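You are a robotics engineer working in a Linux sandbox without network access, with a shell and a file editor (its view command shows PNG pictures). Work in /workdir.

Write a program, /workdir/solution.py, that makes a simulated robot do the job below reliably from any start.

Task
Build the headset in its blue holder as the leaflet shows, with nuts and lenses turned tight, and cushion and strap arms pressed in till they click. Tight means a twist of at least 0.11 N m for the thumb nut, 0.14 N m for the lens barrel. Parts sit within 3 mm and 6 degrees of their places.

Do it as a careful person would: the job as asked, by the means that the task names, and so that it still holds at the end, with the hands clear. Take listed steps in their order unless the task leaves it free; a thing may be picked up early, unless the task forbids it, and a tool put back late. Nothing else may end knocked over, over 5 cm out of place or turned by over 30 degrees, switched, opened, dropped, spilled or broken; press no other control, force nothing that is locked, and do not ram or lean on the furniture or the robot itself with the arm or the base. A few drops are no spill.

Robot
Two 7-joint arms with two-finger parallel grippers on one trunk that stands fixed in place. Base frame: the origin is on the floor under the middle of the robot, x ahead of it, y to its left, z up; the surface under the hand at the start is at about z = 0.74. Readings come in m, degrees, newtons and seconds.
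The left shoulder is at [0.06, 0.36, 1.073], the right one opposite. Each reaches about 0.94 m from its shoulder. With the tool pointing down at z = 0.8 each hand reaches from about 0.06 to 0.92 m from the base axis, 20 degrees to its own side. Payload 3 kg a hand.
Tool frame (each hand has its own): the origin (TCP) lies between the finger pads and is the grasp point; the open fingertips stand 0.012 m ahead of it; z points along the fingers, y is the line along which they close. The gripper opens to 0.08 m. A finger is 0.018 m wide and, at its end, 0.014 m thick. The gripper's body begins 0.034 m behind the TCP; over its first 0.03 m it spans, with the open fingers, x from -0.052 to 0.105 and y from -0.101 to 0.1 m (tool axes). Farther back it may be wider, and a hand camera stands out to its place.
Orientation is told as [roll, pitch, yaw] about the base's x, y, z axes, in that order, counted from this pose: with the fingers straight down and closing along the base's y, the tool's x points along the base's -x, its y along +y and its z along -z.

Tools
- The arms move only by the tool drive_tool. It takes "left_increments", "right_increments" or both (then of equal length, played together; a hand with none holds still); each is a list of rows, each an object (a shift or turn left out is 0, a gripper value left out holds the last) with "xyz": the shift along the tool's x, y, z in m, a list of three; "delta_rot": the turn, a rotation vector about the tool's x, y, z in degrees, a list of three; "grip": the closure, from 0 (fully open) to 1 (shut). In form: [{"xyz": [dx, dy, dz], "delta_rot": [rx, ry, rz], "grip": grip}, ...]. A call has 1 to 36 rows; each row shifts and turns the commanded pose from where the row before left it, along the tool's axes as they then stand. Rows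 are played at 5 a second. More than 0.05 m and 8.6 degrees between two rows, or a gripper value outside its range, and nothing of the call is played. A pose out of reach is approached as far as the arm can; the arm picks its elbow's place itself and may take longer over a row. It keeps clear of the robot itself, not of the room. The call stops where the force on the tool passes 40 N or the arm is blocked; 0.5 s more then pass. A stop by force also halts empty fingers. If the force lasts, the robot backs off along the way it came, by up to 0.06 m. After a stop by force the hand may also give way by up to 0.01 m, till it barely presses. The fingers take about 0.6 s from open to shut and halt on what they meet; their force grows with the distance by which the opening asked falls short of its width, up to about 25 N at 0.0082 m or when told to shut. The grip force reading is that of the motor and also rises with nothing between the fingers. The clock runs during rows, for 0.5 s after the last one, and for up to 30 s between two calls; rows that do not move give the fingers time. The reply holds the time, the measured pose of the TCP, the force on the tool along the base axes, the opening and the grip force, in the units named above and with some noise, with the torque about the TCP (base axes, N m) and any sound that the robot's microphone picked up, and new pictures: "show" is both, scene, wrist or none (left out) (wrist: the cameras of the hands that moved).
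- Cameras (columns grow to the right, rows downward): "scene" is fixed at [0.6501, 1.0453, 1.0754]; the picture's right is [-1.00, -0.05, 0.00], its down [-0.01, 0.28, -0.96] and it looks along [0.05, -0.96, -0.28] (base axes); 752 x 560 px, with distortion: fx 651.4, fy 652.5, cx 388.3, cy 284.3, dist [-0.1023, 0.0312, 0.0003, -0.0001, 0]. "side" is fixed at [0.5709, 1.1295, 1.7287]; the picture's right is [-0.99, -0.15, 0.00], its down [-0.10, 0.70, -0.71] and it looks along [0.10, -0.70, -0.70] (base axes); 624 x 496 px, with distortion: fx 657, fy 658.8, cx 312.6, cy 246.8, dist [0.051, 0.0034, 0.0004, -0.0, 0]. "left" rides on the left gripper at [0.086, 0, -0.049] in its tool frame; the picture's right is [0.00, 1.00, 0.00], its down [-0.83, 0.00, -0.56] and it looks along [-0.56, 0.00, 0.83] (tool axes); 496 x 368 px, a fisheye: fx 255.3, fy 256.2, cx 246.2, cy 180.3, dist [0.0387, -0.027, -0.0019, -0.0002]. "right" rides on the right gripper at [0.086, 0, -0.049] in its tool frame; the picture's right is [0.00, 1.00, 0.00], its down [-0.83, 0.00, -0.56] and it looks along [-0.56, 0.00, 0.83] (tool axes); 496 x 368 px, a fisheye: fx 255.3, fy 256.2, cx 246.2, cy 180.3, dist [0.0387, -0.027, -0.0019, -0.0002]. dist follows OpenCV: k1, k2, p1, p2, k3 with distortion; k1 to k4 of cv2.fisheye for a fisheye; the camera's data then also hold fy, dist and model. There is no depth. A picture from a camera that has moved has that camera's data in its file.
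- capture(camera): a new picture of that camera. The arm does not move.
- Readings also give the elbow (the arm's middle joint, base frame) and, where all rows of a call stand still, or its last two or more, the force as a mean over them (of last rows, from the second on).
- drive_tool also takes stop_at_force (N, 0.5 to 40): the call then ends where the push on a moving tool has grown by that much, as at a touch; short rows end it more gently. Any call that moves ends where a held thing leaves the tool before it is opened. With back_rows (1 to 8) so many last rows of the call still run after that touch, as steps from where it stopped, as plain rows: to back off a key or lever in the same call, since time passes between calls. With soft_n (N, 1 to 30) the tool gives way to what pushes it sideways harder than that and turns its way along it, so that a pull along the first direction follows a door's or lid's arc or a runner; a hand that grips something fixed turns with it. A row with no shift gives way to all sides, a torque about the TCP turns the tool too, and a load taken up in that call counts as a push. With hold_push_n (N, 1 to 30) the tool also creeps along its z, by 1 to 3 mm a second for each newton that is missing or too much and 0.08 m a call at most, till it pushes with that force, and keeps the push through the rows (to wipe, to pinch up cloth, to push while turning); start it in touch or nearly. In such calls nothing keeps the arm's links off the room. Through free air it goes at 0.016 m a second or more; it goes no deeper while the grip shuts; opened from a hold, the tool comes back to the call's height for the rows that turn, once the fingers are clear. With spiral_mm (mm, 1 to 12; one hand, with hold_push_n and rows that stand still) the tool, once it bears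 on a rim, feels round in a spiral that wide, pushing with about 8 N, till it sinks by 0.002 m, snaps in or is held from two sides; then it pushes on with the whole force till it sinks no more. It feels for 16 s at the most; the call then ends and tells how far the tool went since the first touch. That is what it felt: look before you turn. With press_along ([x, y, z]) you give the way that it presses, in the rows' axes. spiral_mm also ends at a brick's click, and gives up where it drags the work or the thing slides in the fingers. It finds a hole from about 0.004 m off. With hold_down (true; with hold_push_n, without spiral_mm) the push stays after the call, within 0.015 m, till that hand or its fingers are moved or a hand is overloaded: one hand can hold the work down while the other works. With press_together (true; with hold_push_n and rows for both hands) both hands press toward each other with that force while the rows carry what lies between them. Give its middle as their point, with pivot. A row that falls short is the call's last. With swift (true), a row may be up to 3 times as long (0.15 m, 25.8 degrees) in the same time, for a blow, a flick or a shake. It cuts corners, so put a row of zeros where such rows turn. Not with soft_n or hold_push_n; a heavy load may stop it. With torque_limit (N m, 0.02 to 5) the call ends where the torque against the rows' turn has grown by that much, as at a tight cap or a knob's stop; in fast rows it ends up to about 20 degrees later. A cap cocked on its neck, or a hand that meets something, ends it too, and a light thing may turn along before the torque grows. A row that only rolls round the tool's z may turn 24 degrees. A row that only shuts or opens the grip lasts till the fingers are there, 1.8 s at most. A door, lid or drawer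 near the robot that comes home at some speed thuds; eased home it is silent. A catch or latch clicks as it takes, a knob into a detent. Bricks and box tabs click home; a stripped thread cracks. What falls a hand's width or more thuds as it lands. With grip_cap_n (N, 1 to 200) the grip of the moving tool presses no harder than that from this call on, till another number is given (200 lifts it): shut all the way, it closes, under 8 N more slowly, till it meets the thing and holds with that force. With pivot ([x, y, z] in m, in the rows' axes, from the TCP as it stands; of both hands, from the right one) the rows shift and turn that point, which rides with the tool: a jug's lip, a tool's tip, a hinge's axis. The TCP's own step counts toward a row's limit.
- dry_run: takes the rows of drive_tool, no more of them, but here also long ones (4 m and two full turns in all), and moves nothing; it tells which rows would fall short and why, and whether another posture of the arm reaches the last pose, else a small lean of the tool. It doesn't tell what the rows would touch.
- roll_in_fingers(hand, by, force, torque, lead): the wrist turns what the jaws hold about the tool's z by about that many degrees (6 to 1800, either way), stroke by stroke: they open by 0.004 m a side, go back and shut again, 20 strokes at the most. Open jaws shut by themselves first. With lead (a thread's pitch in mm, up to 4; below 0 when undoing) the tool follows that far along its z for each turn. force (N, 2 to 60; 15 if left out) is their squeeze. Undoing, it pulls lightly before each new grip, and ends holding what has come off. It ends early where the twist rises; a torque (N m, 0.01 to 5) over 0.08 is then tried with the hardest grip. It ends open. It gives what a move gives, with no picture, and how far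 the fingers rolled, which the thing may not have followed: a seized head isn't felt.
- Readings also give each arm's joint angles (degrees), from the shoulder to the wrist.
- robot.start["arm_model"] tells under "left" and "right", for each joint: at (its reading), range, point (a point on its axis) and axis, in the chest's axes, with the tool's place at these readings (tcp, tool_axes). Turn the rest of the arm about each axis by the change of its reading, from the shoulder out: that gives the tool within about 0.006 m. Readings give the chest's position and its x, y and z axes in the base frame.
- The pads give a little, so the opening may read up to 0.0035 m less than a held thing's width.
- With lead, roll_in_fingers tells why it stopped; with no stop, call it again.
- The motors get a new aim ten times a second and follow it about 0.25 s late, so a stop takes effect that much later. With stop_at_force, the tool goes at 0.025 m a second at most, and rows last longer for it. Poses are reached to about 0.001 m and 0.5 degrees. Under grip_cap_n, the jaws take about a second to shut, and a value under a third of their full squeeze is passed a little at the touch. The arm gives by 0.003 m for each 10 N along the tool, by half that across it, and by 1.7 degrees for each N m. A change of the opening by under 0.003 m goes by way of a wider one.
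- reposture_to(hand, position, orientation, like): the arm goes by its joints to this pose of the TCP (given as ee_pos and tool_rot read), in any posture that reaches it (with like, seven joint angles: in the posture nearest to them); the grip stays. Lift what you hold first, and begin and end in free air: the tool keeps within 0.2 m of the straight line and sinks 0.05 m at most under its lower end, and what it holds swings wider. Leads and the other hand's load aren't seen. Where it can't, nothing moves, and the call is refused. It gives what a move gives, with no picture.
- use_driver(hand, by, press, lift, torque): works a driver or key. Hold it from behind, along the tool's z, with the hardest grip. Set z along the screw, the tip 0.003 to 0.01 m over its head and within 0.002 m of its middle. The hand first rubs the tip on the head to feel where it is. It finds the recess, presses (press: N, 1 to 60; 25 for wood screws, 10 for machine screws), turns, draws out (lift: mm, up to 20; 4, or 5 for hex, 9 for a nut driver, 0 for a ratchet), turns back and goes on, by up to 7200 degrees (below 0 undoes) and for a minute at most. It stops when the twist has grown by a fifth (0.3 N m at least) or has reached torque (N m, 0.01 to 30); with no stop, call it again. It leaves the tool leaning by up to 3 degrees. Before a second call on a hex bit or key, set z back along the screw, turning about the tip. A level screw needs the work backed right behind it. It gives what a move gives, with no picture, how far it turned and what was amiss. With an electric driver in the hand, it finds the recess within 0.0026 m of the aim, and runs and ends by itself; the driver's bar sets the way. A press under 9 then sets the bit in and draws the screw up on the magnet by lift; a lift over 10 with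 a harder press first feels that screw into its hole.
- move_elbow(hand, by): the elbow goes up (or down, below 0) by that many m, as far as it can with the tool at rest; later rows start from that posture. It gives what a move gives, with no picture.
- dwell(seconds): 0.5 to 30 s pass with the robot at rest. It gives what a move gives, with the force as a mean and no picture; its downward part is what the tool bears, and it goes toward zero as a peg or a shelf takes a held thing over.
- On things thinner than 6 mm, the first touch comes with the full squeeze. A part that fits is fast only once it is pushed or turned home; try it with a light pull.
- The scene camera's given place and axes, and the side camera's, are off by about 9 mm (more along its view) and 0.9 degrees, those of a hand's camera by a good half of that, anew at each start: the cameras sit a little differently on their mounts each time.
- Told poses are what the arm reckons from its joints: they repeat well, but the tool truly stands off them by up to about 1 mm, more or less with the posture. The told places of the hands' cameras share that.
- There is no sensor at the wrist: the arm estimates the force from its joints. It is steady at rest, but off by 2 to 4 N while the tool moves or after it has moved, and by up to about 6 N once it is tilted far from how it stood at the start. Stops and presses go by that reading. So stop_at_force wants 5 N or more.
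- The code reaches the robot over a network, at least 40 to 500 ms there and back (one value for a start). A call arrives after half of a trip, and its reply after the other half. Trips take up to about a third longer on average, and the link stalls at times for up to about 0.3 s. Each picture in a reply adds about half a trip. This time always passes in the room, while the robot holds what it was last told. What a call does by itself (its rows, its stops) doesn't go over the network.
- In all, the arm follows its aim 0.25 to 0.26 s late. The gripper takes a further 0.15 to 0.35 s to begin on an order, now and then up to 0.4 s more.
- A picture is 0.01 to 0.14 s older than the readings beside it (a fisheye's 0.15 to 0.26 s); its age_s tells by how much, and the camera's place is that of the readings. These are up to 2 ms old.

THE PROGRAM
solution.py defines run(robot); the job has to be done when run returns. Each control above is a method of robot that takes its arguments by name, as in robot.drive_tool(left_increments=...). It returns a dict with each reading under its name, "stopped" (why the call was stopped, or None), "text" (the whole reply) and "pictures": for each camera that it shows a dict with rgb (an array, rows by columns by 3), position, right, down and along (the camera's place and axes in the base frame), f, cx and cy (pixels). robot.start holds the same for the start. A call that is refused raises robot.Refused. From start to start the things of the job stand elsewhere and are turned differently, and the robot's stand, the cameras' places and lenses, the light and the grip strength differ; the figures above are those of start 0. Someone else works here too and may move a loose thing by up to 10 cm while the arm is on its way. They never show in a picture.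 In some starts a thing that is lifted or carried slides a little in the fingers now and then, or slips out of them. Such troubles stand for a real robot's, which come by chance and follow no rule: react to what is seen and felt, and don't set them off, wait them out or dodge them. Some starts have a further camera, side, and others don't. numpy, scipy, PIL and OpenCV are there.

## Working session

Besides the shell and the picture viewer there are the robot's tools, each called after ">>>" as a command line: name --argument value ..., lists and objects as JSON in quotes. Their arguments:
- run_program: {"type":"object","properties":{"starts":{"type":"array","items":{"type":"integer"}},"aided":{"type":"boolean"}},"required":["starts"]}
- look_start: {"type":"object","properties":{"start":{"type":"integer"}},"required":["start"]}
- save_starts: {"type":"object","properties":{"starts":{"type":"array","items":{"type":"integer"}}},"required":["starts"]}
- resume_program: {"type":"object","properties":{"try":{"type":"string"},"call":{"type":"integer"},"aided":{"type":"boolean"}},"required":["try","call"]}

Start 0 reads:
t: 0.0
left_ee_pos: [0.4952, 0.2863, 1.0044]
left_tool_rot: [0.0, 0.0, -0.1]
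left_ft_force: [0.0, 0.0, 0.0]
left_torque: [0.0, 0.0, 0.0]
left_width: 0.0799
left_grasp_force: 0.0
left_joint angles: [4.2, -13.2, 5.3, 143.9, 1.6, 49.3, 8.3]
left_elbow: [0.067, 0.3519, 1.3991]
right_ee_pos: [0.5614, -0.1091, 1.0605]
right_tool_rot: [0.0, 0.0, -0.1]
right_ft_force: [0.0, 0.0, 0.0]
right_torque: [0.0, 0.0, 0.0]
right_width: 0.0799
right_grasp_force: 0.0
right_joint angles: [22.1, 2.8, 4.5, 116.6, -0.2, 60.6, 26.8]
right_elbow: [0.1481, -0.317, 1.385]
chest position: [0.0, 0.0001, 1.0728]
chest axes: [[1.0, -0.0004, 0.0], [0.0004, 1.0, 0.0], [0.0, 0.0, 1.0]]
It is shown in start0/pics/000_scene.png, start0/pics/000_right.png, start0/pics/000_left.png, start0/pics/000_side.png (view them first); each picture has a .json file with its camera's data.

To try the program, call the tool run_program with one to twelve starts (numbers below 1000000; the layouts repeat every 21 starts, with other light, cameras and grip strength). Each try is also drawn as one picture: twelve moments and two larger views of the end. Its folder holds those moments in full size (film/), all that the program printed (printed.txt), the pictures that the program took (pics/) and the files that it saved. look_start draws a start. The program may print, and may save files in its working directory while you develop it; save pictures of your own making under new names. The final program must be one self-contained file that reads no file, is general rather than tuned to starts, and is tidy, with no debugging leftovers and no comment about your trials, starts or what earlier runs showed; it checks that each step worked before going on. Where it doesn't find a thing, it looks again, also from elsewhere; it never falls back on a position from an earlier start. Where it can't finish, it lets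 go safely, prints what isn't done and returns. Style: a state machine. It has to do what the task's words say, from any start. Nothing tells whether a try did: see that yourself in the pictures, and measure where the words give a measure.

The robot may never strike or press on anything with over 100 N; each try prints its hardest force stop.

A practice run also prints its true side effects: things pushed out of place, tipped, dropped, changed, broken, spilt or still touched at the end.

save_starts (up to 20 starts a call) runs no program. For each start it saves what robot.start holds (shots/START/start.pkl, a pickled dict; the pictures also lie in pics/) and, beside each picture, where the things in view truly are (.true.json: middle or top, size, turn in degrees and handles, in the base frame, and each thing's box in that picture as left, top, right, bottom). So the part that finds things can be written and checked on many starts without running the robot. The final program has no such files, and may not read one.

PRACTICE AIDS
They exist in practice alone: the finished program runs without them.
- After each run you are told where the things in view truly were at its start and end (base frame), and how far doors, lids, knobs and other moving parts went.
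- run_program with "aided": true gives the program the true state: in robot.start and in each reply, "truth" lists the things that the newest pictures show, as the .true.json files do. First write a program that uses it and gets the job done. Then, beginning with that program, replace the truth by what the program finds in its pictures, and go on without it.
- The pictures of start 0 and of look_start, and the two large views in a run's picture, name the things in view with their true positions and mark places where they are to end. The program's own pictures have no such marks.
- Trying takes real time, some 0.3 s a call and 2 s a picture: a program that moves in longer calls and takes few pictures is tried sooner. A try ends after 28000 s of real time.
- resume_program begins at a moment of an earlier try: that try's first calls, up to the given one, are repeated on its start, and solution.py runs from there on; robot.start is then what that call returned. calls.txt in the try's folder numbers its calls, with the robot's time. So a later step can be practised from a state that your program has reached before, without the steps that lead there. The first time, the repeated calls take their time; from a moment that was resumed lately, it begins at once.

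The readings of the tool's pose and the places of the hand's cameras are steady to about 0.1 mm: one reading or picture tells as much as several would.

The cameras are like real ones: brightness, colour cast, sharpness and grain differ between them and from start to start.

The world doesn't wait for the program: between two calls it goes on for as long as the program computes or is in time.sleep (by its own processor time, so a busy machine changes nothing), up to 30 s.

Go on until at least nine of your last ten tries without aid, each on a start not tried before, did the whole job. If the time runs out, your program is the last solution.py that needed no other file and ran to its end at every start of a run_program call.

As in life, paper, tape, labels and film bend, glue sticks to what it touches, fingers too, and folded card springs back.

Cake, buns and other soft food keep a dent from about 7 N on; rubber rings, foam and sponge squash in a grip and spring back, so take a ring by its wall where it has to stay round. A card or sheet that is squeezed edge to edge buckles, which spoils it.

```bash
cd /workdir; ls -laR . | head -50; nproc; free -g; python3 -c "import numpy, scipy, cv2, PIL; print(numpy.__version__, scipy.__version__, cv2.__version__, PIL.__version__)"; python3 --version
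```

```text
.:
total 16
drwxr-xr-x  4 agent agent 4096 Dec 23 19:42 .
drwxr-xr-x 22 root  root  4096 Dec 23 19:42 ..
drwxr-xr-x  2 agent agent 4096 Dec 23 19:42 pics
drwxr-xr-x  3 agent agent 4096 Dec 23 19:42 start0

./pics:
total 8
drwxr-xr-x 2 agent agent 4096 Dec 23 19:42 .
drwxr-xr-x 4 agent agent 4096 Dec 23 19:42 ..

./start0:
total 12
drwxr-xr-x 3 agent agent 4096 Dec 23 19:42 .
drwxr-xr-x 4 agent agent 4096 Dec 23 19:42 ..
drwxr-xr-x 2 agent agent 4096 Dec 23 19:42 pics

./start0/pics:
total 1684
drwxr-xr-x 2 agent agent   4096 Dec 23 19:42 .
drwxr-xr-x 3 agent agent   4096 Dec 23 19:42 ..
-rw-r--r-- 1 agent agent    268 Jan  1  1970 000_left.json
-rw-r--r-- 1 agent agent 283006 Jan  1  1970 000_left.png
-rw-r--r-- 1 agent agent    267 Jan  1  1970 000_right.json
-rw-r--r-- 1 agent agent 305672 Jan  1  1970 000_right.png
-rw-r--r-- 1 agent agent    276 Jan  1  1970 000_scene.json
-rw-r--r-- 1 agent agent 670537 Jan  1  1970 000_scene.png
-rw-r--r-- 1 agent agent    272 Jan  1  1970 000_side.json
-rw-r--r-- 1 agent agent 433425 Jan  1  1970 000_side.png
2
               total        used        free      shared  buff/cache   available
Mem:               3           0           3           0           0           3
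Swap:              0           0           0
2.3.5 1.16.1 4.12.0 12.3.0
Python 3.13.15
```

View /workdir/start0/pics/000_scene.png

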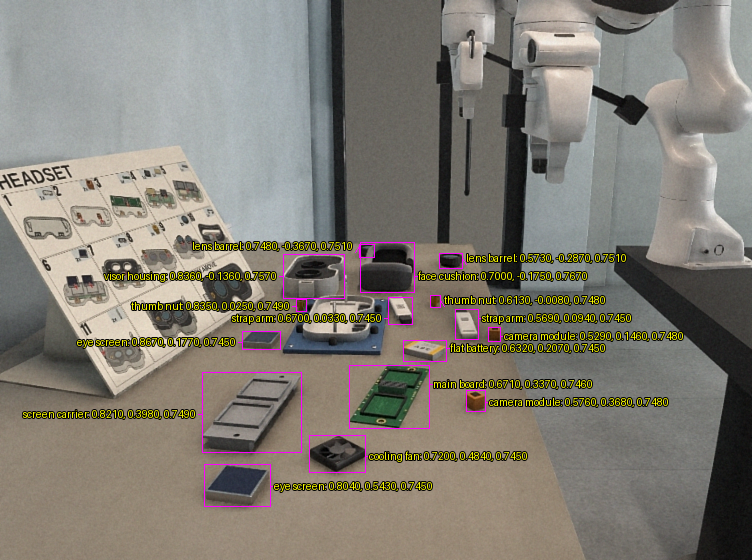

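View /workdir/start0/pics/000_right.png

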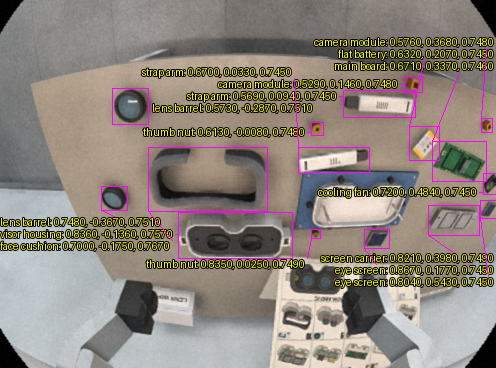

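View /workdir/start0/pics/000_left.png

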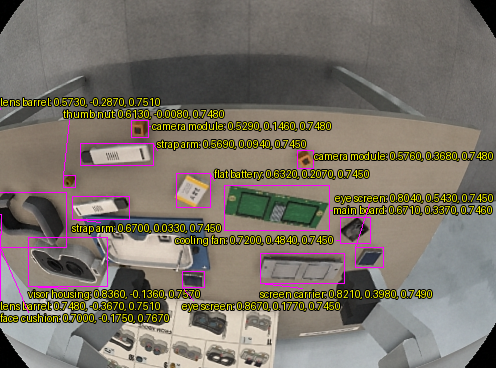

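View /workdir/start0/pics/000_side.png

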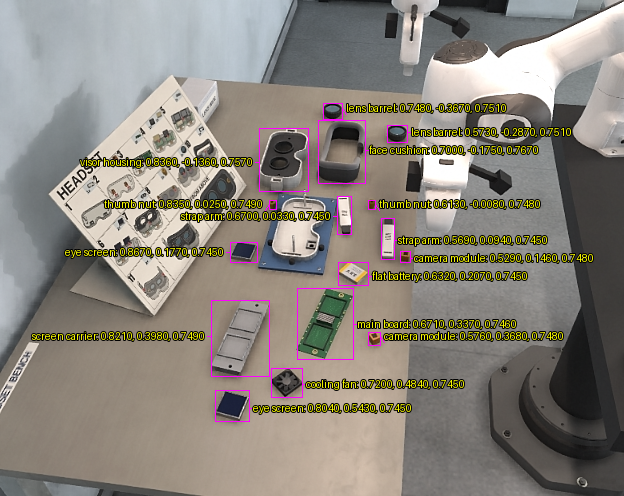

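>>> save_starts --starts '[0,1,2,3,4,5,6,7,8,9,10,11,12,13,14,15,16,17,18,19]'

```text
shots/0: start.pkl, pics/000_scene.true.json, pics/000_right.true.json, pics/000_left.true.json, pics/000_side.true.json
shots/1: start.pkl, pics/000_scene.true.json, pics/000_right.true.json, pics/000_left.true.json, pics/000_side.true.json
shots/2: start.pkl, pics/000_scene.true.json, pics/000_right.true.json, pics/000_left.true.json, pics/000_side.true.json
shots/3: start.pkl, pics/000_scene.true.json, pics/000_right.true.json, pics/000_left.true.json, pics/000_side.true.json
shots/4: start.pkl, pics/000_scene.true.json, pics/000_right.true.json, pics/000_left.true.json, pics/000_side.true.json
shots/5: start.pkl, pics/000_scene.true.json, pics/000_right.true.json, pics/000_left.true.json, pics/000_side.true.json
shots/6: start.pkl, pics/000_scene.true.json, pics/000_right.true.json, pics/000_left.true.json, pics/000_side.true.json
shots/7: start.pkl, pics/000_scene.true.json, pics/000_right.true.json, pics/000_left.true.json, pics/000_side.true.json
shots/8: start.pkl, pics/000_scene.true.json, pics/000_right.true.json, pics/000_left.true.json, pics/000_side.true.json
shots/9: start.pkl, pics/000_scene.true.json, pics/000_right.true.json, pics/000_left.true.json, pics/000_side.true.json
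shots/10: start.pkl, pics/000_scene.true.json, pics/000_right.true.json, pics/000_left.true.json, pics/000_side.true.json
shots/11: start.pkl, pics/000_scene.true.json, pics/000_right.true.json, pics/000_left.true.json, pics/000_side.true.json
shots/12: start.pkl, pics/000_scene.true.json, pics/000_right.true.json, pics/000_left.true.json, pics/000_side.true.json
shots/13: start.pkl, pics/000_scene.true.json, pics/000_right.true.json, pics/000_left.true.json, pics/000_side.true.json
shots/14: start.pkl, pics/000_scene.true.json, pics/000_right.true.json, pics/000_left.true.json, pics/000_side.true.json
shots/15: start.pkl, pics/000_scene.true.json, pics/000_right.true.json, pics/000_left.true.json, pics/000_side.true.json
shots/16: start.pkl, pics/000_scene.true.json, pics/000_right.true.json, pics/000_left.true.json, pics/000_side.true.json
shots/17: start.pkl, pics/000_scene.true.json, pics/000_right.true.json, pics/000_left.true.json, pics/000_side.true.json
shots/18: start.pkl, pics/000_scene.true.json, pics/000_right.true.json, pics/000_left.true.json, pics/000_side.true.json
shots/19: start.pkl, pics/000_scene.true.json, pics/000_right.true.json, pics/000_left.true.json, pics/000_side.true.json
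```

```bash
cd /workdir; cat start0/pics/*.json; ls -R shots | head -40
```

```text
{"position": [0.4095, 0.2864, 1.0526], "right": [0.0001, 1.0, 0.0002], "down": [0.8267, -0.0002, 0.5626], "along": [0.5626, 0.0, -0.8267], "f": 255.3, "cx": 246.2, "cy": 180.3, "fy": 256.2, "dist": [0.0387, -0.027, -0.0019, -0.0002], "model": "fisheye", "age_s": 0.18}{"position": [0.475, -0.1101, 1.11], "right": [0.0008, 1.0, 0.001], "down": [0.827, -0.0012, 0.5622], "along": [0.5622, 0.0003, -0.827], "f": 255.3, "cx": 246.2, "cy": 180.3, "fy": 256.2, "dist": [0.0387, -0.027, -0.0019, -0.0002], "model": "fisheye", "age_s": 0.189}{"position": [0.6501, 1.0453, 1.0754], "right": [-0.9989, -0.047, 0.0], "down": [-0.013, 0.2766, -0.9609], "along": [0.0452, -0.9598, -0.2769], "f": 651.4, "cx": 388.3, "cy": 284.3, "fy": 652.5, "dist": [-0.1023, 0.0312, 0.0003, -0.0001, 0], "model": "radial", "age_s": 0.055}{"position": [0.5709, 1.1295, 1.7287], "right": [-0.989, -0.1477, 0.0], "down": [-0.1041, 0.6969, -0.7096], "along": [0.1048, -0.7018, -0.7046], "f": 657.0, "cx": 312.6, "cy": 246.8, "fy": 658.8, "dist": [0.051, 0.0034, 0.0004, -0.0, 0], "model": "radial", "age_s": 0.043}shots:
0
1
10
11
12
13
14
15
16
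17
18
19
2
3
4
5
6
7
8
9

shots/0:
pics
start.pkl

shots/0/pics:
000_left.json
000_left.png
000_left.true.json
000_right.json
000_right.png
000_right.true.json
000_scene.json
000_scene.png
000_scene.true.json
000_side.json
000_side.png
000_side.true.json
```

```bash
cd /workdir; python3 -c "
import json,pickle
d=json.load(open('shots/0/pics/000_side.true.json'))
print(type(d))
for t in (d if isinstance(d,list) else d.items()): print(t)
s=pickle.load(open('shots/0/start.pkl','rb'))
for k,v in s.items():
    if k!='pictures': print(k,v)
print({k:(v if k!='rgb' else v.shape) for k,v in s['pictures']['left'].items()})
"
```

```text
<class 'dict'>
('time_s', 0.0)
('things', [{'name': 'main board', 'centre': [0.671, 0.337, 0.746], 'size': [0.16, 0.056, 0.013], 'yaw': -103.0, 'tilt': 0, 'foot_top_z': [0.74, 0.753], 'box': [297, 288, 353, 359]}, {'name': 'flat battery', 'centre': [0.632, 0.207, 0.745], 'size': [0.048, 0.036, 0.01], 'yaw': -32.0, 'tilt': 0, 'foot_top_z': [0.74, 0.75], 'box': [338, 262, 368, 285]}, {'name': 'cooling fan', 'centre': [0.72, 0.484, 0.745], 'size': [0.04, 0.04, 0.01], 'yaw': -41.0, 'tilt': 0, 'foot_top_z': [0.74, 0.75], 'box': [271, 368, 302, 397]}, {'name': 'screen carrier', 'centre': [0.821, 0.398, 0.749], 'size': [0.16, 0.056, 0.019], 'yaw': -97.0, 'tilt': 0, 'foot_top_z': [0.74, 0.759], 'box': [211, 300, 269, 376]}, {'name': 'visor housing', 'centre': [0.836, -0.136, 0.757], 'size': [0.214, 0.096, 0.034], 'yaw': -90.0, 'tilt': 0, 'foot_top_z': [0.74, 0.774], 'box': [259, 128, 308, 191]}, {'name': 'camera module', 'centre': [0.576, 0.368, 0.748], 'size': [0.016, 0.016, 0.016], 'yaw': -146.0, 'tilt': 0, 'foot_top_z': [0.74, 0.756], 'box': [368, 332, 380, 345]}, {'name': 'eye screen', 'centre': [0.867, 0.177, 0.745], 'size': [0.044, 0.044, 0.009],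 'yaw': 85.0, 'tilt': 0, 'foot_top_z': [0.74, 0.749], 'box': [230, 242, 257, 262]}, {'name': 'camera module', 'centre': [0.529, 0.146, 0.748], 'size': [0.016, 0.016, 0.016], 'yaw': 84.0, 'tilt': 0, 'foot_top_z': [0.74, 0.756], 'box': [400, 251, 410, 262]}, {'name': 'eye screen', 'centre': [0.804, 0.543, 0.745], 'size': [0.044, 0.044, 0.009], 'yaw': 172.0, 'tilt': 0, 'foot_top_z': [0.74, 0.749], 'box': [215, 390, 249, 421]}, {'name': 'thumb nut', 'centre': [0.613, -0.008, 0.748], 'size': [0.016, 0.016, 0.017], 'yaw': 79.0, 'tilt': 0, 'foot_top_z': [0.74, 0.757], 'box': [368, 200, 375, 209]}, {'name': 'lens barrel', 'centre': [0.573, -0.287, 0.751], 'size': [0.05, 0.05, 0.022], 'yaw': 104.0, 'tilt': 0, 'foot_top_z': [0.74, 0.761], 'box': [387, 125, 407, 142]}, {'name': 'strap arm', 'centre': [0.569, 0.094, 0.745], 'size': [0.011, 0.025, 0.119], 'yaw': 93.0, 'tilt': 90, 'foot_top_z': [0.74, 0.751], 'box': [381, 218, 394, 259]}, {'name': 'thumb nut', 'centre': [0.835, 0.025, 0.749], 'size': [0.016, 0.016, 0.017], 'yaw': -104.0, 'tilt': 5, 'foot_top_z': [0.74, 0.758], 'box': [269, 200, 276, 209]}, {'name': 'lens barrel', 'centre': [0.748, -0.367, 0.751], 'size': [0.05, 0.05, 0.022], 'yaw': -144.0, 'tilt': 0, 'foot_top_z': [0.74, 0.761], 'box': [323, 103, 342, 119]}, {'name': 'strap arm', 'centre': [0.67, 0.033, 0.745], 'size': [0.011, 0.025, 0.119], 'yaw': -85.0, 'tilt': 90, 'foot_top_z': [0.74, 0.751], 'box': [337, 196, 351, 234]}, {'name': 'face cushion', 'centre': [0.7, -0.175, 0.767], 'size': [0.184, 0.096, 0.054], 'yaw': -92.0, 'tilt': 0, 'foot_top_z': [0.74, 0.794], 'box': [318, 120, 365, 183]}])
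stopped None
text t: 0.0
left_ee_pos: [0.4952, 0.2863, 1.0044]
left_tool_rot: [0.0, 0.0, -0.1]
left_ft_force: [0.0, 0.0, 0.0]
left_torque: [0.0, 0.0, 0.0]
left_width: 0.0799
left_grasp_force: 0.0
left_joint angles: [4.2, -13.2, 5.3, 143.9, 1.6, 49.3, 8.3]
left_elbow: [0.067, 0.3519, 1.3991]
right_ee_pos: [0.5614, -0.1091, 1.0605]
right_tool_rot: [0.0, 0.0, -0.1]
right_ft_force: [0.0, 0.0, 0.0]
right_torque: [0.0, 0.0, 0.0]
right_width: 0.0799
right_grasp_force: 0.0
right_joint angles: [22.1, 2.8, 4.5, 116.6, -0.2, 60.6, 26.8]
right_elbow: [0.1481, -0.317, 1.385]
chest position: [0.0, 0.0001, 1.0728]
chest axes: [[1.0, -0.0004, 0.0], [0.0004, 1.0, 0.0], [0.0, 0.0, 1.0]]
t 0.0
left_ee_pos [0.4952, 0.2863, 1.0044]
left_tool_rot [0.0, 0.0, -0.1]
left_ft_force [0.0, 0.0, 0.0]
left_torque [0.0, 0.0, 0.0]
left_width 0.0799
left_grasp_force 0.0
left_joint angles [4.2, -13.2, 5.3, 143.9, 1.6, 49.3, 8.3]
left_elbow [0.067, 0.3519, 1.3991]
right_ee_pos [0.5614, -0.1091, 1.0605]
right_tool_rot [0.0, 0.0, -0.1]
right_ft_force [0.0, 0.0, 0.0]
right_torque [0.0, 0.0, 0.0]
right_width 0.0799
right_grasp_force 0.0
right_joint angles [22.1, 2.8, 4.5, 116.6, -0.2, 60.6, 26.8]
right_elbow [0.1481, -0.317, 1.385]
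chest position [0.0, 0.0001, 1.0728]
chest axes [[1.0, -0.0004, 0.0], [0.0004, 1.0, 0.0], [0.0, 0.0, 1.0]]
arm_model {'left': {'at': [4.21, -13.18, 5.35, 143.87, 1.62, 49.3, 8.33], 'range': [[-164.0, 164.0], [-99.0, 99.0], [-164.0, 164.0], [6.0, 174.0], [-164.0, 164.0], [-33.0, 179.0], [-209.0, 119.0]], 'point': [[0.06, 0.36, 0.0], [0.06, 0.36, 0.0], [-0.0119, 0.3653, 0.3077], [0.0673, 0.3518, 0.3264], [0.4081, 0.2993, 0.1384], [0.4081, 0.2993, 0.1384], [0.4951, 0.2865, 0.0313]], 'axis': [[0.0, 0.0, -1.0], [0.0734, 0.9973, 0.0], [0.2274, -0.0167, -0.9736], [0.1636, 0.9863, 0.0213], [-0.7498, 0.1103, 0.6525], [0.1454, 0.9894, -0.0002], [0.0004, 0.0001, 1.0]], 'slides': [False, False, False, False, False, False, False], 'tcp': [0.4951, 0.2865, -0.0687], 'tool_axes': [[-1.0, 0.0006, 0.0004], [0.0006, 1.0, -0.0001], [-0.0004, -0.0001, -1.0]]}, 'right': {'at': [22.15, 2.83, 4.49, 116.63, -0.19, 60.56, 26.8], 'range': [[-164.0, 164.0], [-99.0, 99.0], [-164.0, 164.0], [6.0, 174.0], [-164.0, 164.0], [-33.0, 179.0], [-209.0, 119.0]], 'point': [[0.06, -0.36, 0.0], [0.06, -0.36, 0.0], [0.0745, -0.3541, 0.3156], [0.1481, -0.3172, 0.3116], [0.4831, -0.1487, 0.1946], [0.4831, -0.1487, 0.1946], [0.5616, -0.1091, 0.0875]], 'axis': [[0.0, 0.0, 1.0], [-0.377, 0.9262, 0.0], [0.0457, 0.0186, 0.9988], [-0.4482, 0.8939, 0.0039], [0.7775, 0.392, -0.4918], [-0.4497, 0.8932, 0.001], [-0.0008, 0.0007, -1.0]], 'slides': [False, False, False, False, False, False, False], 'tcp': [0.5615, -0.109, -0.0125], 'tool_axes': [[-1.0, 0.0013, 0.0008], [0.0013, 1.0, 0.0007], [-0.0008, 0.0007, -1.0]]}}
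{'position': array([0.4095, 0.2864, 1.0526]), 'right': array([1.e-04, 1.e+00, 2.e-04]), 'down': array([ 8.267e-01, -2.000e-04,  5.626e-01]), 'along': array([ 0.5626,  0.    , -0.8267]), 'f': 255.3, 'cx': 246.2, 'cy': 180.3, 'fy': 256.2, 'dist': array([ 0.0387, -0.027 , -0.0019, -0.0002]), 'model': 'fisheye', 'age_s': 0.18, 'rgb': (368, 496, 3)}
```

>>> save_starts --starts '[20,21,22,23,24,25,26,27,28,29,30,31,32,33,34,35,36,37,38,39]'

```text
shots/20: start.pkl, pics/000_scene.true.json, pics/000_right.true.json, pics/000_left.true.json, pics/000_side.true.json
shots/21: start.pkl, pics/000_scene.true.json, pics/000_right.true.json, pics/000_left.true.json, pics/000_side.true.json
shots/22: start.pkl, pics/000_scene.true.json, pics/000_right.true.json, pics/000_left.true.json, pics/000_side.true.json
shots/23: start.pkl, pics/000_scene.true.json, pics/000_right.true.json, pics/000_left.true.json, pics/000_side.true.json
shots/24: start.pkl, pics/000_scene.true.json, pics/000_right.true.json, pics/000_left.true.json, pics/000_side.true.json
shots/25: start.pkl, pics/000_scene.true.json, pics/000_right.true.json, pics/000_left.true.json, pics/000_side.true.json
shots/26: start.pkl, pics/000_scene.true.json, pics/000_right.true.json, pics/000_left.true.json, pics/000_side.true.json
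shots/27: start.pkl, pics/000_scene.true.json, pics/000_right.true.json, pics/000_left.true.json, pics/000_side.true.json
shots/28: start.pkl, pics/000_scene.true.json, pics/000_right.true.json, pics/000_left.true.json, pics/000_side.true.json
shots/29: start.pkl, pics/000_scene.true.json, pics/000_right.true.json, pics/000_left.true.json, pics/000_side.true.json
shots/30: start.pkl, pics/000_scene.true.json, pics/000_right.true.json, pics/000_left.true.json, pics/000_side.true.json
shots/31: start.pkl, pics/000_scene.true.json, pics/000_right.true.json, pics/000_left.true.json, pics/000_side.true.json
shots/32: start.pkl, pics/000_scene.true.json, pics/000_right.true.json, pics/000_left.true.json, pics/000_side.true.json
shots/33: start.pkl, pics/000_scene.true.json, pics/000_right.true.json, pics/000_left.true.json, pics/000_side.true.json
shots/34: start.pkl, pics/000_scene.true.json, pics/000_right.true.json, pics/000_left.true.json, pics/000_side.true.json
shots/35: start.pkl, pics/000_scene.true.json, pics/000_right.true.json, pics/000_left.true.json, pics/000_side.true.json
shots/36: start.pkl, pics/000_scene.true.json, pics/000_right.true.json, pics/000_left.true.json, pics/000_side.true.json
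shots/37: start.pkl, pics/000_scene.true.json, pics/000_right.true.json, pics/000_left.true.json, pics/000_side.true.json
shots/38: start.pkl, pics/000_scene.true.json, pics/000_right.true.json, pics/000_left.true.json, pics/000_side.true.json
shots/39: start.pkl, pics/000_scene.true.json, pics/000_right.true.json, pics/000_left.true.json, pics/000_side.true.json
```

```bash
cd /workdir; mkdir -p dev v; cat > dev/montage.py <<'E'
import cv2, numpy as np, sys
def montage(ims, cols, out):
    h=max(i.shape[0] for i in ims); w=max(i.shape[1] for i in ims)
    rows=(len(ims)+cols-1)//cols
    M=np.zeros((rows*h,cols*w,3),np.uint8)
    for k,i in enumerate(ims):
        M[k//cols*h:k//cols*h+i.shape[0],k%cols*w:k%cols*w+i.shape[1]]=i
    cv2.imwrite(out,M)
E
python3 -c "
import sys; sys.path.insert(0,'dev')
from montage import *
ims=[cv2.imread(f'shots/{s}/pics/000_side.png') for s in range(0,6)]
montage(ims,3,'v/a.png')
im=cv2.imread('shots/0/pics/000_scene.png')[130:410,0:290]
cv2.imwrite('v/b.png',cv2.resize(im,None,fx=4,fy=4,interpolation=cv2.INTER_CUBIC))
"
```

```text
(no output)
```

View /workdir/v/a.png

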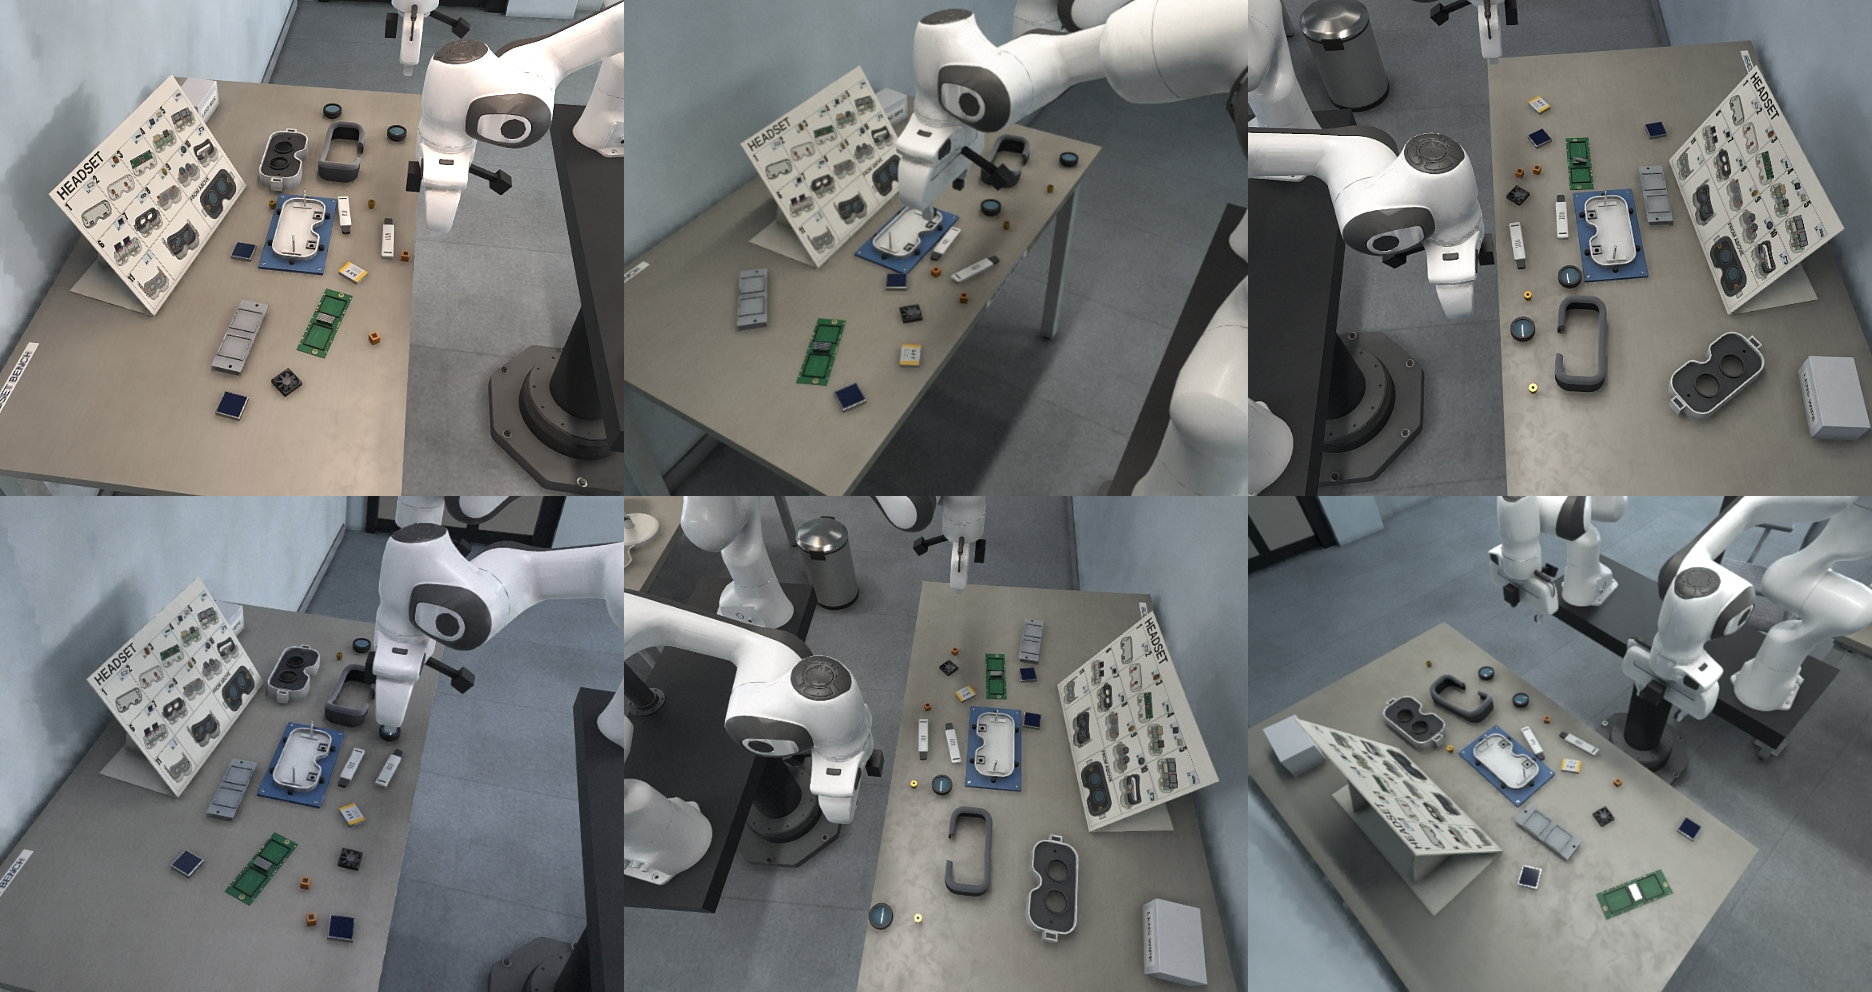

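View /workdir/v/b.png

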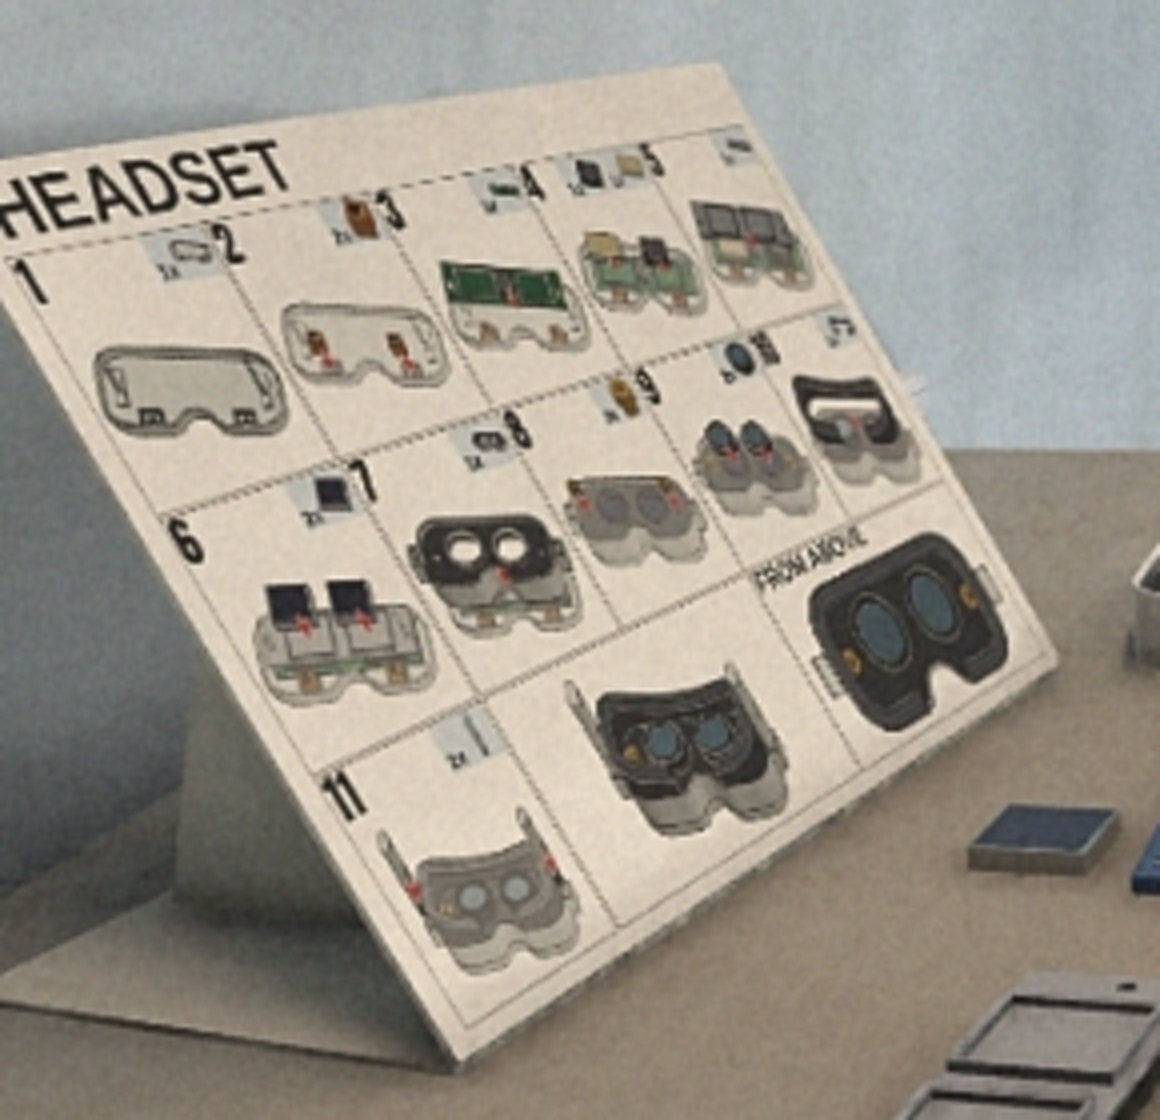

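```bash
cd /workdir; python3 -c "
import json,pickle,glob,collections
import numpy as np
D=collections.defaultdict(list)
keys=set()
for s in range(21):
    seen={}
    for f in glob.glob(f'shots/{s}/pics/*.true.json'):
        j=json.load(open(f)); keys|=set(j)
        for t in j['things']:
            keys|=set(t)
            seen[(t['name'],tuple(t['centre']))]=t
    st=pickle.load(open(f'shots/{s}/start.pkl','rb'))
    print(s,len(seen),st['left_ee_pos'],st['left_tool_rot'],st['right_ee_pos'],st['chest position'],list(st['pictures']), np.round(st['pictures']['scene']['position'],2))
    for k,t in seen.items(): D[t['name']].append((s,t))
print(keys)
for n,l in D.items():
    c=np.array([t['centre'] for s,t in l]); 
    print(n,len(l),c.min(0),c.max(0),set(tuple(t['size']) for s,t in l), set(t['tilt'] for s,t in l))
    print('   yaw',[t['yaw'] for s,t in l])
"
```

```text
0 16 [0.4952, 0.2863, 1.0044] [0.0, 0.0, -0.1] [0.5614, -0.1091, 1.0605] [0.0, 0.0001, 1.0728] ['scene', 'right', 'left', 'side'] [0.65 1.05 1.08]
1 16 [0.5284, 0.2445, 1.0792] [0.0, 0.0, 0.0] [0.5714, -0.1856, 1.0657] [-0.0, 0.0002, 1.073] ['scene', 'right', 'left', 'side'] [ 0.15 -0.79  1.33]
2 16 [0.5431, 0.2945, 1.0834] [0.0, 0.0, 0.0] [0.4766, -0.2178, 1.0561] [0.0002, -0.0002, 1.0731] ['scene', 'right', 'left', 'side'] [ 0.22 -0.75  1.19]
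3 16 [0.5604, 0.1204, 1.0858] [0.0, 0.0, 0.0] [0.598, -0.305, 1.0849] [0.0001, 0.0003, 1.073] ['scene', 'right', 'left', 'side'] [ 0.08 -0.84  1.12]
4 16 [0.6392, 0.2537, 1.0161] [0.0, 0.0, -0.1] [0.4919, -0.2962, 1.0172] [-0.0001, 0.0, 1.0729] ['scene', 'right', 'left', 'side'] [ 0.12 -0.85  1.15]
5 16 [0.5303, 0.2719, 1.011] [0.0, 0.0, 0.0] [0.5105, -0.1616, 1.0125] [0.0001, 0.0, 1.0732] ['scene', 'right', 'left', 'side'] [ 0.23 -1.16  1.34]
6 16 [0.5991, 0.2177, 1.0236] [0.0, 0.0, 0.0] [0.6217, -0.2341, 1.0578] [0.0001, 0.0, 1.0732] ['scene', 'right', 'left', 'side'] [-0.03  0.74  1.23]
7 16 [0.5418, 0.217, 0.9974] [0.0, 0.0, 0.0] [0.5302, -0.2034, 1.0567] [0.0001, 0.0001, 1.073] ['scene', 'right', 'left', 'side'] [ 0.22 -0.77  1.21]
8 16 [0.5545, 0.3811, 1.044] [0.0, 0.0, 0.0] [0.5097, -0.1614, 1.0734] [0.0, 0.0001, 1.0731] ['scene', 'right', 'left', 'side'] [ 0.15 -1.08  1.13]
9 16 [0.4622, 0.286, 0.9833] [0.0, -0.1, 0.0] [0.4946, -0.1633, 1.0307] [-0.0001, 0.0, 1.0729] ['scene', 'right', 'left', 'side'] [ 0.08 -1.03  1.36]
10 16 [0.6496, 0.2583, 1.0378] [0.0, 0.0, 0.0] [0.5728, -0.229, 1.0709] [-0.0001, 0.0, 1.073] ['scene', 'right', 'left', 'side'] [ 0.23 -1.28  1.11]
11 16 [0.508, 0.3019, 1.0291] [0.0, 0.0, -0.1] [0.533, -0.1856, 1.0698] [-0.0, 0.0002, 1.0733] ['scene', 'right', 'left', 'side'] [ 0.02 -0.75  1.16]
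12 16 [0.5301, 0.1948, 1.0741] [0.0, 0.0, 0.0] [0.5791, -0.2956, 1.0353] [0.0, 0.0001, 1.073] ['scene', 'right', 'left', 'side'] [ 0.26 -0.9   1.27]
13 16 [0.4832, 0.2548, 0.988] [0.0, 0.0, 0.0] [0.6149, -0.2043, 0.9996] [0.0001, 0.0, 1.073] ['scene', 'right', 'left', 'side'] [0.12 0.79 1.2 ]
14 16 [0.5545, 0.1967, 1.0754] [0.0, 0.0, 0.0] [0.6112, -0.281, 1.0037] [0.0001, 0.0001, 1.0729] ['scene', 'right', 'left', 'side'] [ 0.14 -0.88  1.25]
15 16 [0.63, 0.1834, 1.0692] [0.0, 0.0, -0.1] [0.6273, -0.2414, 1.0441] [-0.0001, 0.0003, 1.073] ['scene', 'right', 'left', 'side'] [ 0.25 -0.86  1.15]
16 16 [0.5531, 0.373, 1.0225] [0.0, 0.0, 0.1] [0.4054, -0.0649, 1.0796] [0.0001, -0.0001, 1.073] ['scene', 'right', 'left', 'side'] [0.51 1.04 1.25]
17 16 [0.51, 0.2306, 1.0178] [-0.1, 0.0, 0.1] [0.5124, -0.1953, 1.0464] [0.0001, 0.0001, 1.0732] ['scene', 'right', 'left', 'side'] [0.29 0.84 1.25]
18 16 [0.4501, 0.3014, 1.0175] [0.0, 0.1, 0.0] [0.5289, -0.1334, 1.0421] [-0.0, 0.0, 1.073] ['scene', 'right', 'left', 'side'] [ 0.18 -0.74  1.12]
19 16 [0.6028, 0.1867, 1.0753] [0.0, 0.0, 0.0] [0.6, -0.3401, 1.0347] [0.0001, 0.0001, 1.0729] ['scene', 'right', 'left', 'side'] [0.36 0.82 1.23]
20 16 [0.5473, 0.3342, 1.0659] [0.0, 0.0, 0.0] [0.4933, -0.1606, 1.0443] [-0.0001, -0.0, 1.0731] ['scene', 'right', 'left', 'side'] [0.15 0.82 1.14]
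{'time_s', 'size', 'things', 'yaw', 'name', 'foot_top_z', 'box', 'tilt', 'centre'}
main board 21 [0.623 0.134 0.746] [0.792 0.481 0.746] {(0.16, 0.056, 0.013)} {0}
   yaw [-103.0, -66.0, -92.0, -107.0, 93.0, 154.0, -87.0, -86.0, -81.0, 89.0, 80.0, 178.0, -9.0, -82.0, -68.0, -81.0, -90.0, -74.0, 101.0, 95.0, -171.0]
flat battery 21 [0.565 0.071 0.745] [0.877 0.508 0.745] {(0.048, 0.036, 0.01)} {0}
   yaw [-32.0, 118.0, -57.0, -50.0, -143.0, -57.0, 138.0, -45.0, -129.0, 58.0, -77.0, 105.0, 148.0, -153.0, -20.0, -169.0, 179.0, 149.0, 22.0, -177.0, 22.0]
cooling fan 21 [0.556 0.106 0.745] [0.895 0.553 0.745] {(0.04, 0.04, 0.01)} {0}
   yaw [-41.0, -137.0, 139.0, -91.0, 46.0, 75.0, 136.0, 127.0, -19.0, 89.0, 164.0, 83.0, -168.0, 166.0, -65.0, 162.0, -67.0, 166.0, 135.0, 24.0, -46.0]
screen carrier 21 [0.782 0.068 0.749] [0.941 0.446 0.749] {(0.16, 0.056, 0.019)} {0}
   yaw [-97.0, -49.0, -92.0, 91.0, -97.0, -84.0, -80.0, -87.0, 96.0, 27.0, 171.0, -176.0, 27.0, 98.0, 39.0, 81.0, 180.0, -93.0, -83.0, -33.0, 75.0]
visor housing 21 [ 0.823 -0.446  0.757] [ 0.932 -0.136  0.757] {(0.214, 0.096, 0.034)} {0}
   yaw [-90.0, -21.0, -148.0, -91.0, -96.0, -86.0, -101.0, 26.0, 99.0, 108.0, 173.0, 2.0, 7.0, 162.0, -90.0, -91.0, -88.0, -85.0, -88.0, -108.0, -64.0]
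camera module 42 [ 0.522 -0.089  0.748] [0.88  0.486 0.748] {(0.016, 0.016, 0.016)} {0}
   yaw [-146.0, 84.0, -16.0, 113.0, 151.0, 157.0, 91.0, -156.0, 64.0, 119.0, 126.0, -8.0, 157.0, -45.0, -144.0, 161.0, -94.0, -177.0, -65.0, 114.0, -125.0, -27.0, 65.0, -64.0, -126.0, 15.0, 172.0, 101.0, -131.0, -178.0, -21.0, 97.0, 96.0, 97.0, -95.0, -11.0, 169.0, -133.0, -165.0, 35.0, 78.0, 137.0]
eye screen 42 [0.562 0.037 0.745] [0.926 0.59  0.745] {(0.044, 0.044, 0.009)} {0}
   yaw [85.0, 172.0, -150.0, -121.0, -153.0, 8.0, 97.0, -108.0, 83.0, -170.0, 6.0, -59.0, 7.0, 152.0, 148.0, 21.0, -180.0, -81.0, 179.0, -89.0, -128.0, 80.0, 90.0, 86.0, -73.0, -13.0, 74.0, -60.0, 87.0, 58.0, 166.0, -91.0, -135.0, 69.0, -2.0, 70.0, -146.0, 41.0, -106.0, 49.0, 68.0, 162.0]
thumb nut 42 [ 0.528 -0.562  0.748] [0.872 0.025 0.749] {(0.016, 0.016, 0.017)} {0, 5}
   yaw [79.0, -104.0, -136.0, -102.0, 97.0, -117.0, -144.0, -114.0, 58.0, -20.0, -37.0, -76.0, -146.0, -123.0, 143.0, 121.0, 103.0, -83.0, -117.0, 37.0, 5.0, 86.0, -94.0, 13.0, -143.0, -1.0, 87.0, 169.0, 2.0, -31.0, -71.0, -177.0, 164.0, 146.0, 139.0, 49.0, -41.0, -106.0, -90.0, -72.0, 17.0, -106.0]
lens barrel 42 [ 0.537 -0.527  0.751] [0.884 0.03  0.751] {(0.05, 0.05, 0.022)} {0}
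   yaw [104.0, -144.0, -176.0, 34.0, -23.0, -45.0, 76.0, 66.0, -78.0, 162.0, -61.0, -120.0, -100.0, -94.0, 168.0, -134.0, 112.0, 126.0, 94.0, 151.0, -72.0, -63.0, -163.0, 81.0, 156.0, 105.0, 46.0, 139.0, 152.0, -27.0, -102.0, 106.0, 37.0, 78.0, 85.0, 91.0, 53.0, -95.0, 147.0, 105.0, -23.0, 148.0]
strap arm 42 [ 0.549 -0.104  0.745] [0.673 0.165 0.745] {(0.011, 0.025, 0.119)} {90}
   yaw [93.0, -85.0, 66.0, -87.0, 94.0, -93.0, 79.0, -97.0, 96.0, -75.0, 99.0, -109.0, 87.0, -89.0, 89.0, -87.0, 95.0, -88.0, 92.0, -94.0, 90.0, -88.0, 105.0, -88.0, 91.0, -107.0, 97.0, -104.0, 109.0, -86.0, 76.0, -99.0, 97.0, -91.0, 105.0, -80.0, 77.0, -76.0, 84.0, -84.0, 87.0, -108.0]
face cushion 21 [ 0.636 -0.439  0.767] [ 0.754 -0.16   0.767] {(0.184, 0.096, 0.054)} {0}
   yaw [-92.0, -79.0, -99.0, -95.0, -90.0, -78.0, -85.0, -65.0, -89.0, -90.0, 45.0, 164.0, -95.0, 79.0, -98.0, -104.0, -94.0, -169.0, -85.0, -99.0, -93.0]
```

>>> look_start --start 2

```text
t: 0.0
left_ee_pos: [0.5431, 0.2945, 1.0834]
left_tool_rot: [0.0, 0.0, 0.0]
left_ft_force: [0.0, 0.0, 0.0]
left_torque: [0.0, 0.0, 0.0]
left_width: 0.0801
left_grasp_force: 0.0
left_joint angles: [3.9, -10.8, 3.6, 128.9, 0.8, 61.9, 7.1]
left_elbow: [0.0811, 0.3528, 1.399]
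right_ee_pos: [0.4766, -0.2178, 1.0561]
right_tool_rot: [0.0, 0.0, 0.0]
right_ft_force: [0.0, 0.0, 0.0]
right_torque: [0.0, 0.0, 0.0]
right_width: 0.0801
right_grasp_force: 0.1
right_joint angles: [10.3, -17.7, 8.2, 139.8, 2.9, 57.7, 16.5]
right_elbow: [0.04, -0.352, 1.3991]
chest position: [0.0002, -0.0002, 1.0731]
chest axes: [[1.0, -0.0004, 0.0], [0.0004, 1.0, 0.0], [0.0, 0.0, 1.0]]
pictures: runs/003_start2/pics/000_scene.png, runs/003_start2/pics/000_right.png, runs/003_start2/pics/000_left.png, runs/003_start2/pics/000_side.png
```

```bash
cd /workdir; cat > solution.py <<'E'
import numpy as np, json, os, sys, time, pickle
from scipy.spatial.transform import Rotation as Rot
R0=np.diag([-1.,1.,-1.])
def rpy(r): return Rot.from_euler('xyz',r,degrees=True).as_matrix()@R0
class B:
    def __init__(s,robot): s.r=robot; s.last=robot.start
    def pose(s,h): return np.array(s.last[h+'_ee_pos']), rpy(s.last[h+'_tool_rot'])
    def rows(s,h,p,R,grip=None):
        p0,Ra=s.pose(h)
        rv=Rot.from_matrix(Ra.T@R).as_rotvec()
        n=int(max(1,np.ceil(np.linalg.norm(p-p0)/0.04),np.ceil(np.degrees(np.linalg.norm(rv))/8)))
        out=[];Rc=Ra
        for i in range(n):
            d={'xyz':(Rc.T@(p-p0)/n).tolist(),'delta_rot':np.degrees(rv/n).tolist()}
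            if grip is not None: d['grip']=grip
            out.append(d); Rc=Rc@Rot.from_rotvec(rv/n).as_matrix()
        return out
    def go(s,h,p,r,**k):
        rows=s.rows(h,np.array(p,float),rpy(r),k.pop('grip',None))
        s.last=s.r.drive_tool(**{h+'_increments':rows},**k)
        print(h,p,r,'->',s.last[h+'_ee_pos'],s.last[h+'_tool_rot'],s.last['stopped'],s.last['t'],s.last[h+'_joint angles'])
        return s.last
def run(robot):
    print(os.getcwd(), os.listdir('.'), os.path.exists('/workdir/dev'), [m for m in dir(robot) if not m.startswith('_')])
    print(robot.start.get('truth'))
    b=B(robot)
    b.go('right',[0.5,-0.35,1.05],[0,0,0])
    for p,r in [([0.80,0.15,1.05],[0,0,0]),([0.85,0.2,1.0],[0,-15,0]),([0.85,0.05,1.0],[0,-15,0]),([0.85,0.2,0.93],[0,-15,0]),([0.85,0.05,0.93],[0,-15,0]),([0.85,0.05,0.87],[0,-15,0]),([0.85,0.2,0.87],[0,-15,0]),
        ([0.76,0.11,0.9],[0,0,0]),([0.76,0.11,0.85],[0,0,0]),([0.8,0.11,0.87],[0,25,0])]:
        b.go('left',p,r)
        c=robot.capture(camera='left')
    print(c['text'])
    print({k:v for k,v in c.items() if k not in('text','pictures')})
    print(b.last['text'])
E
```

```text
(no output)
```

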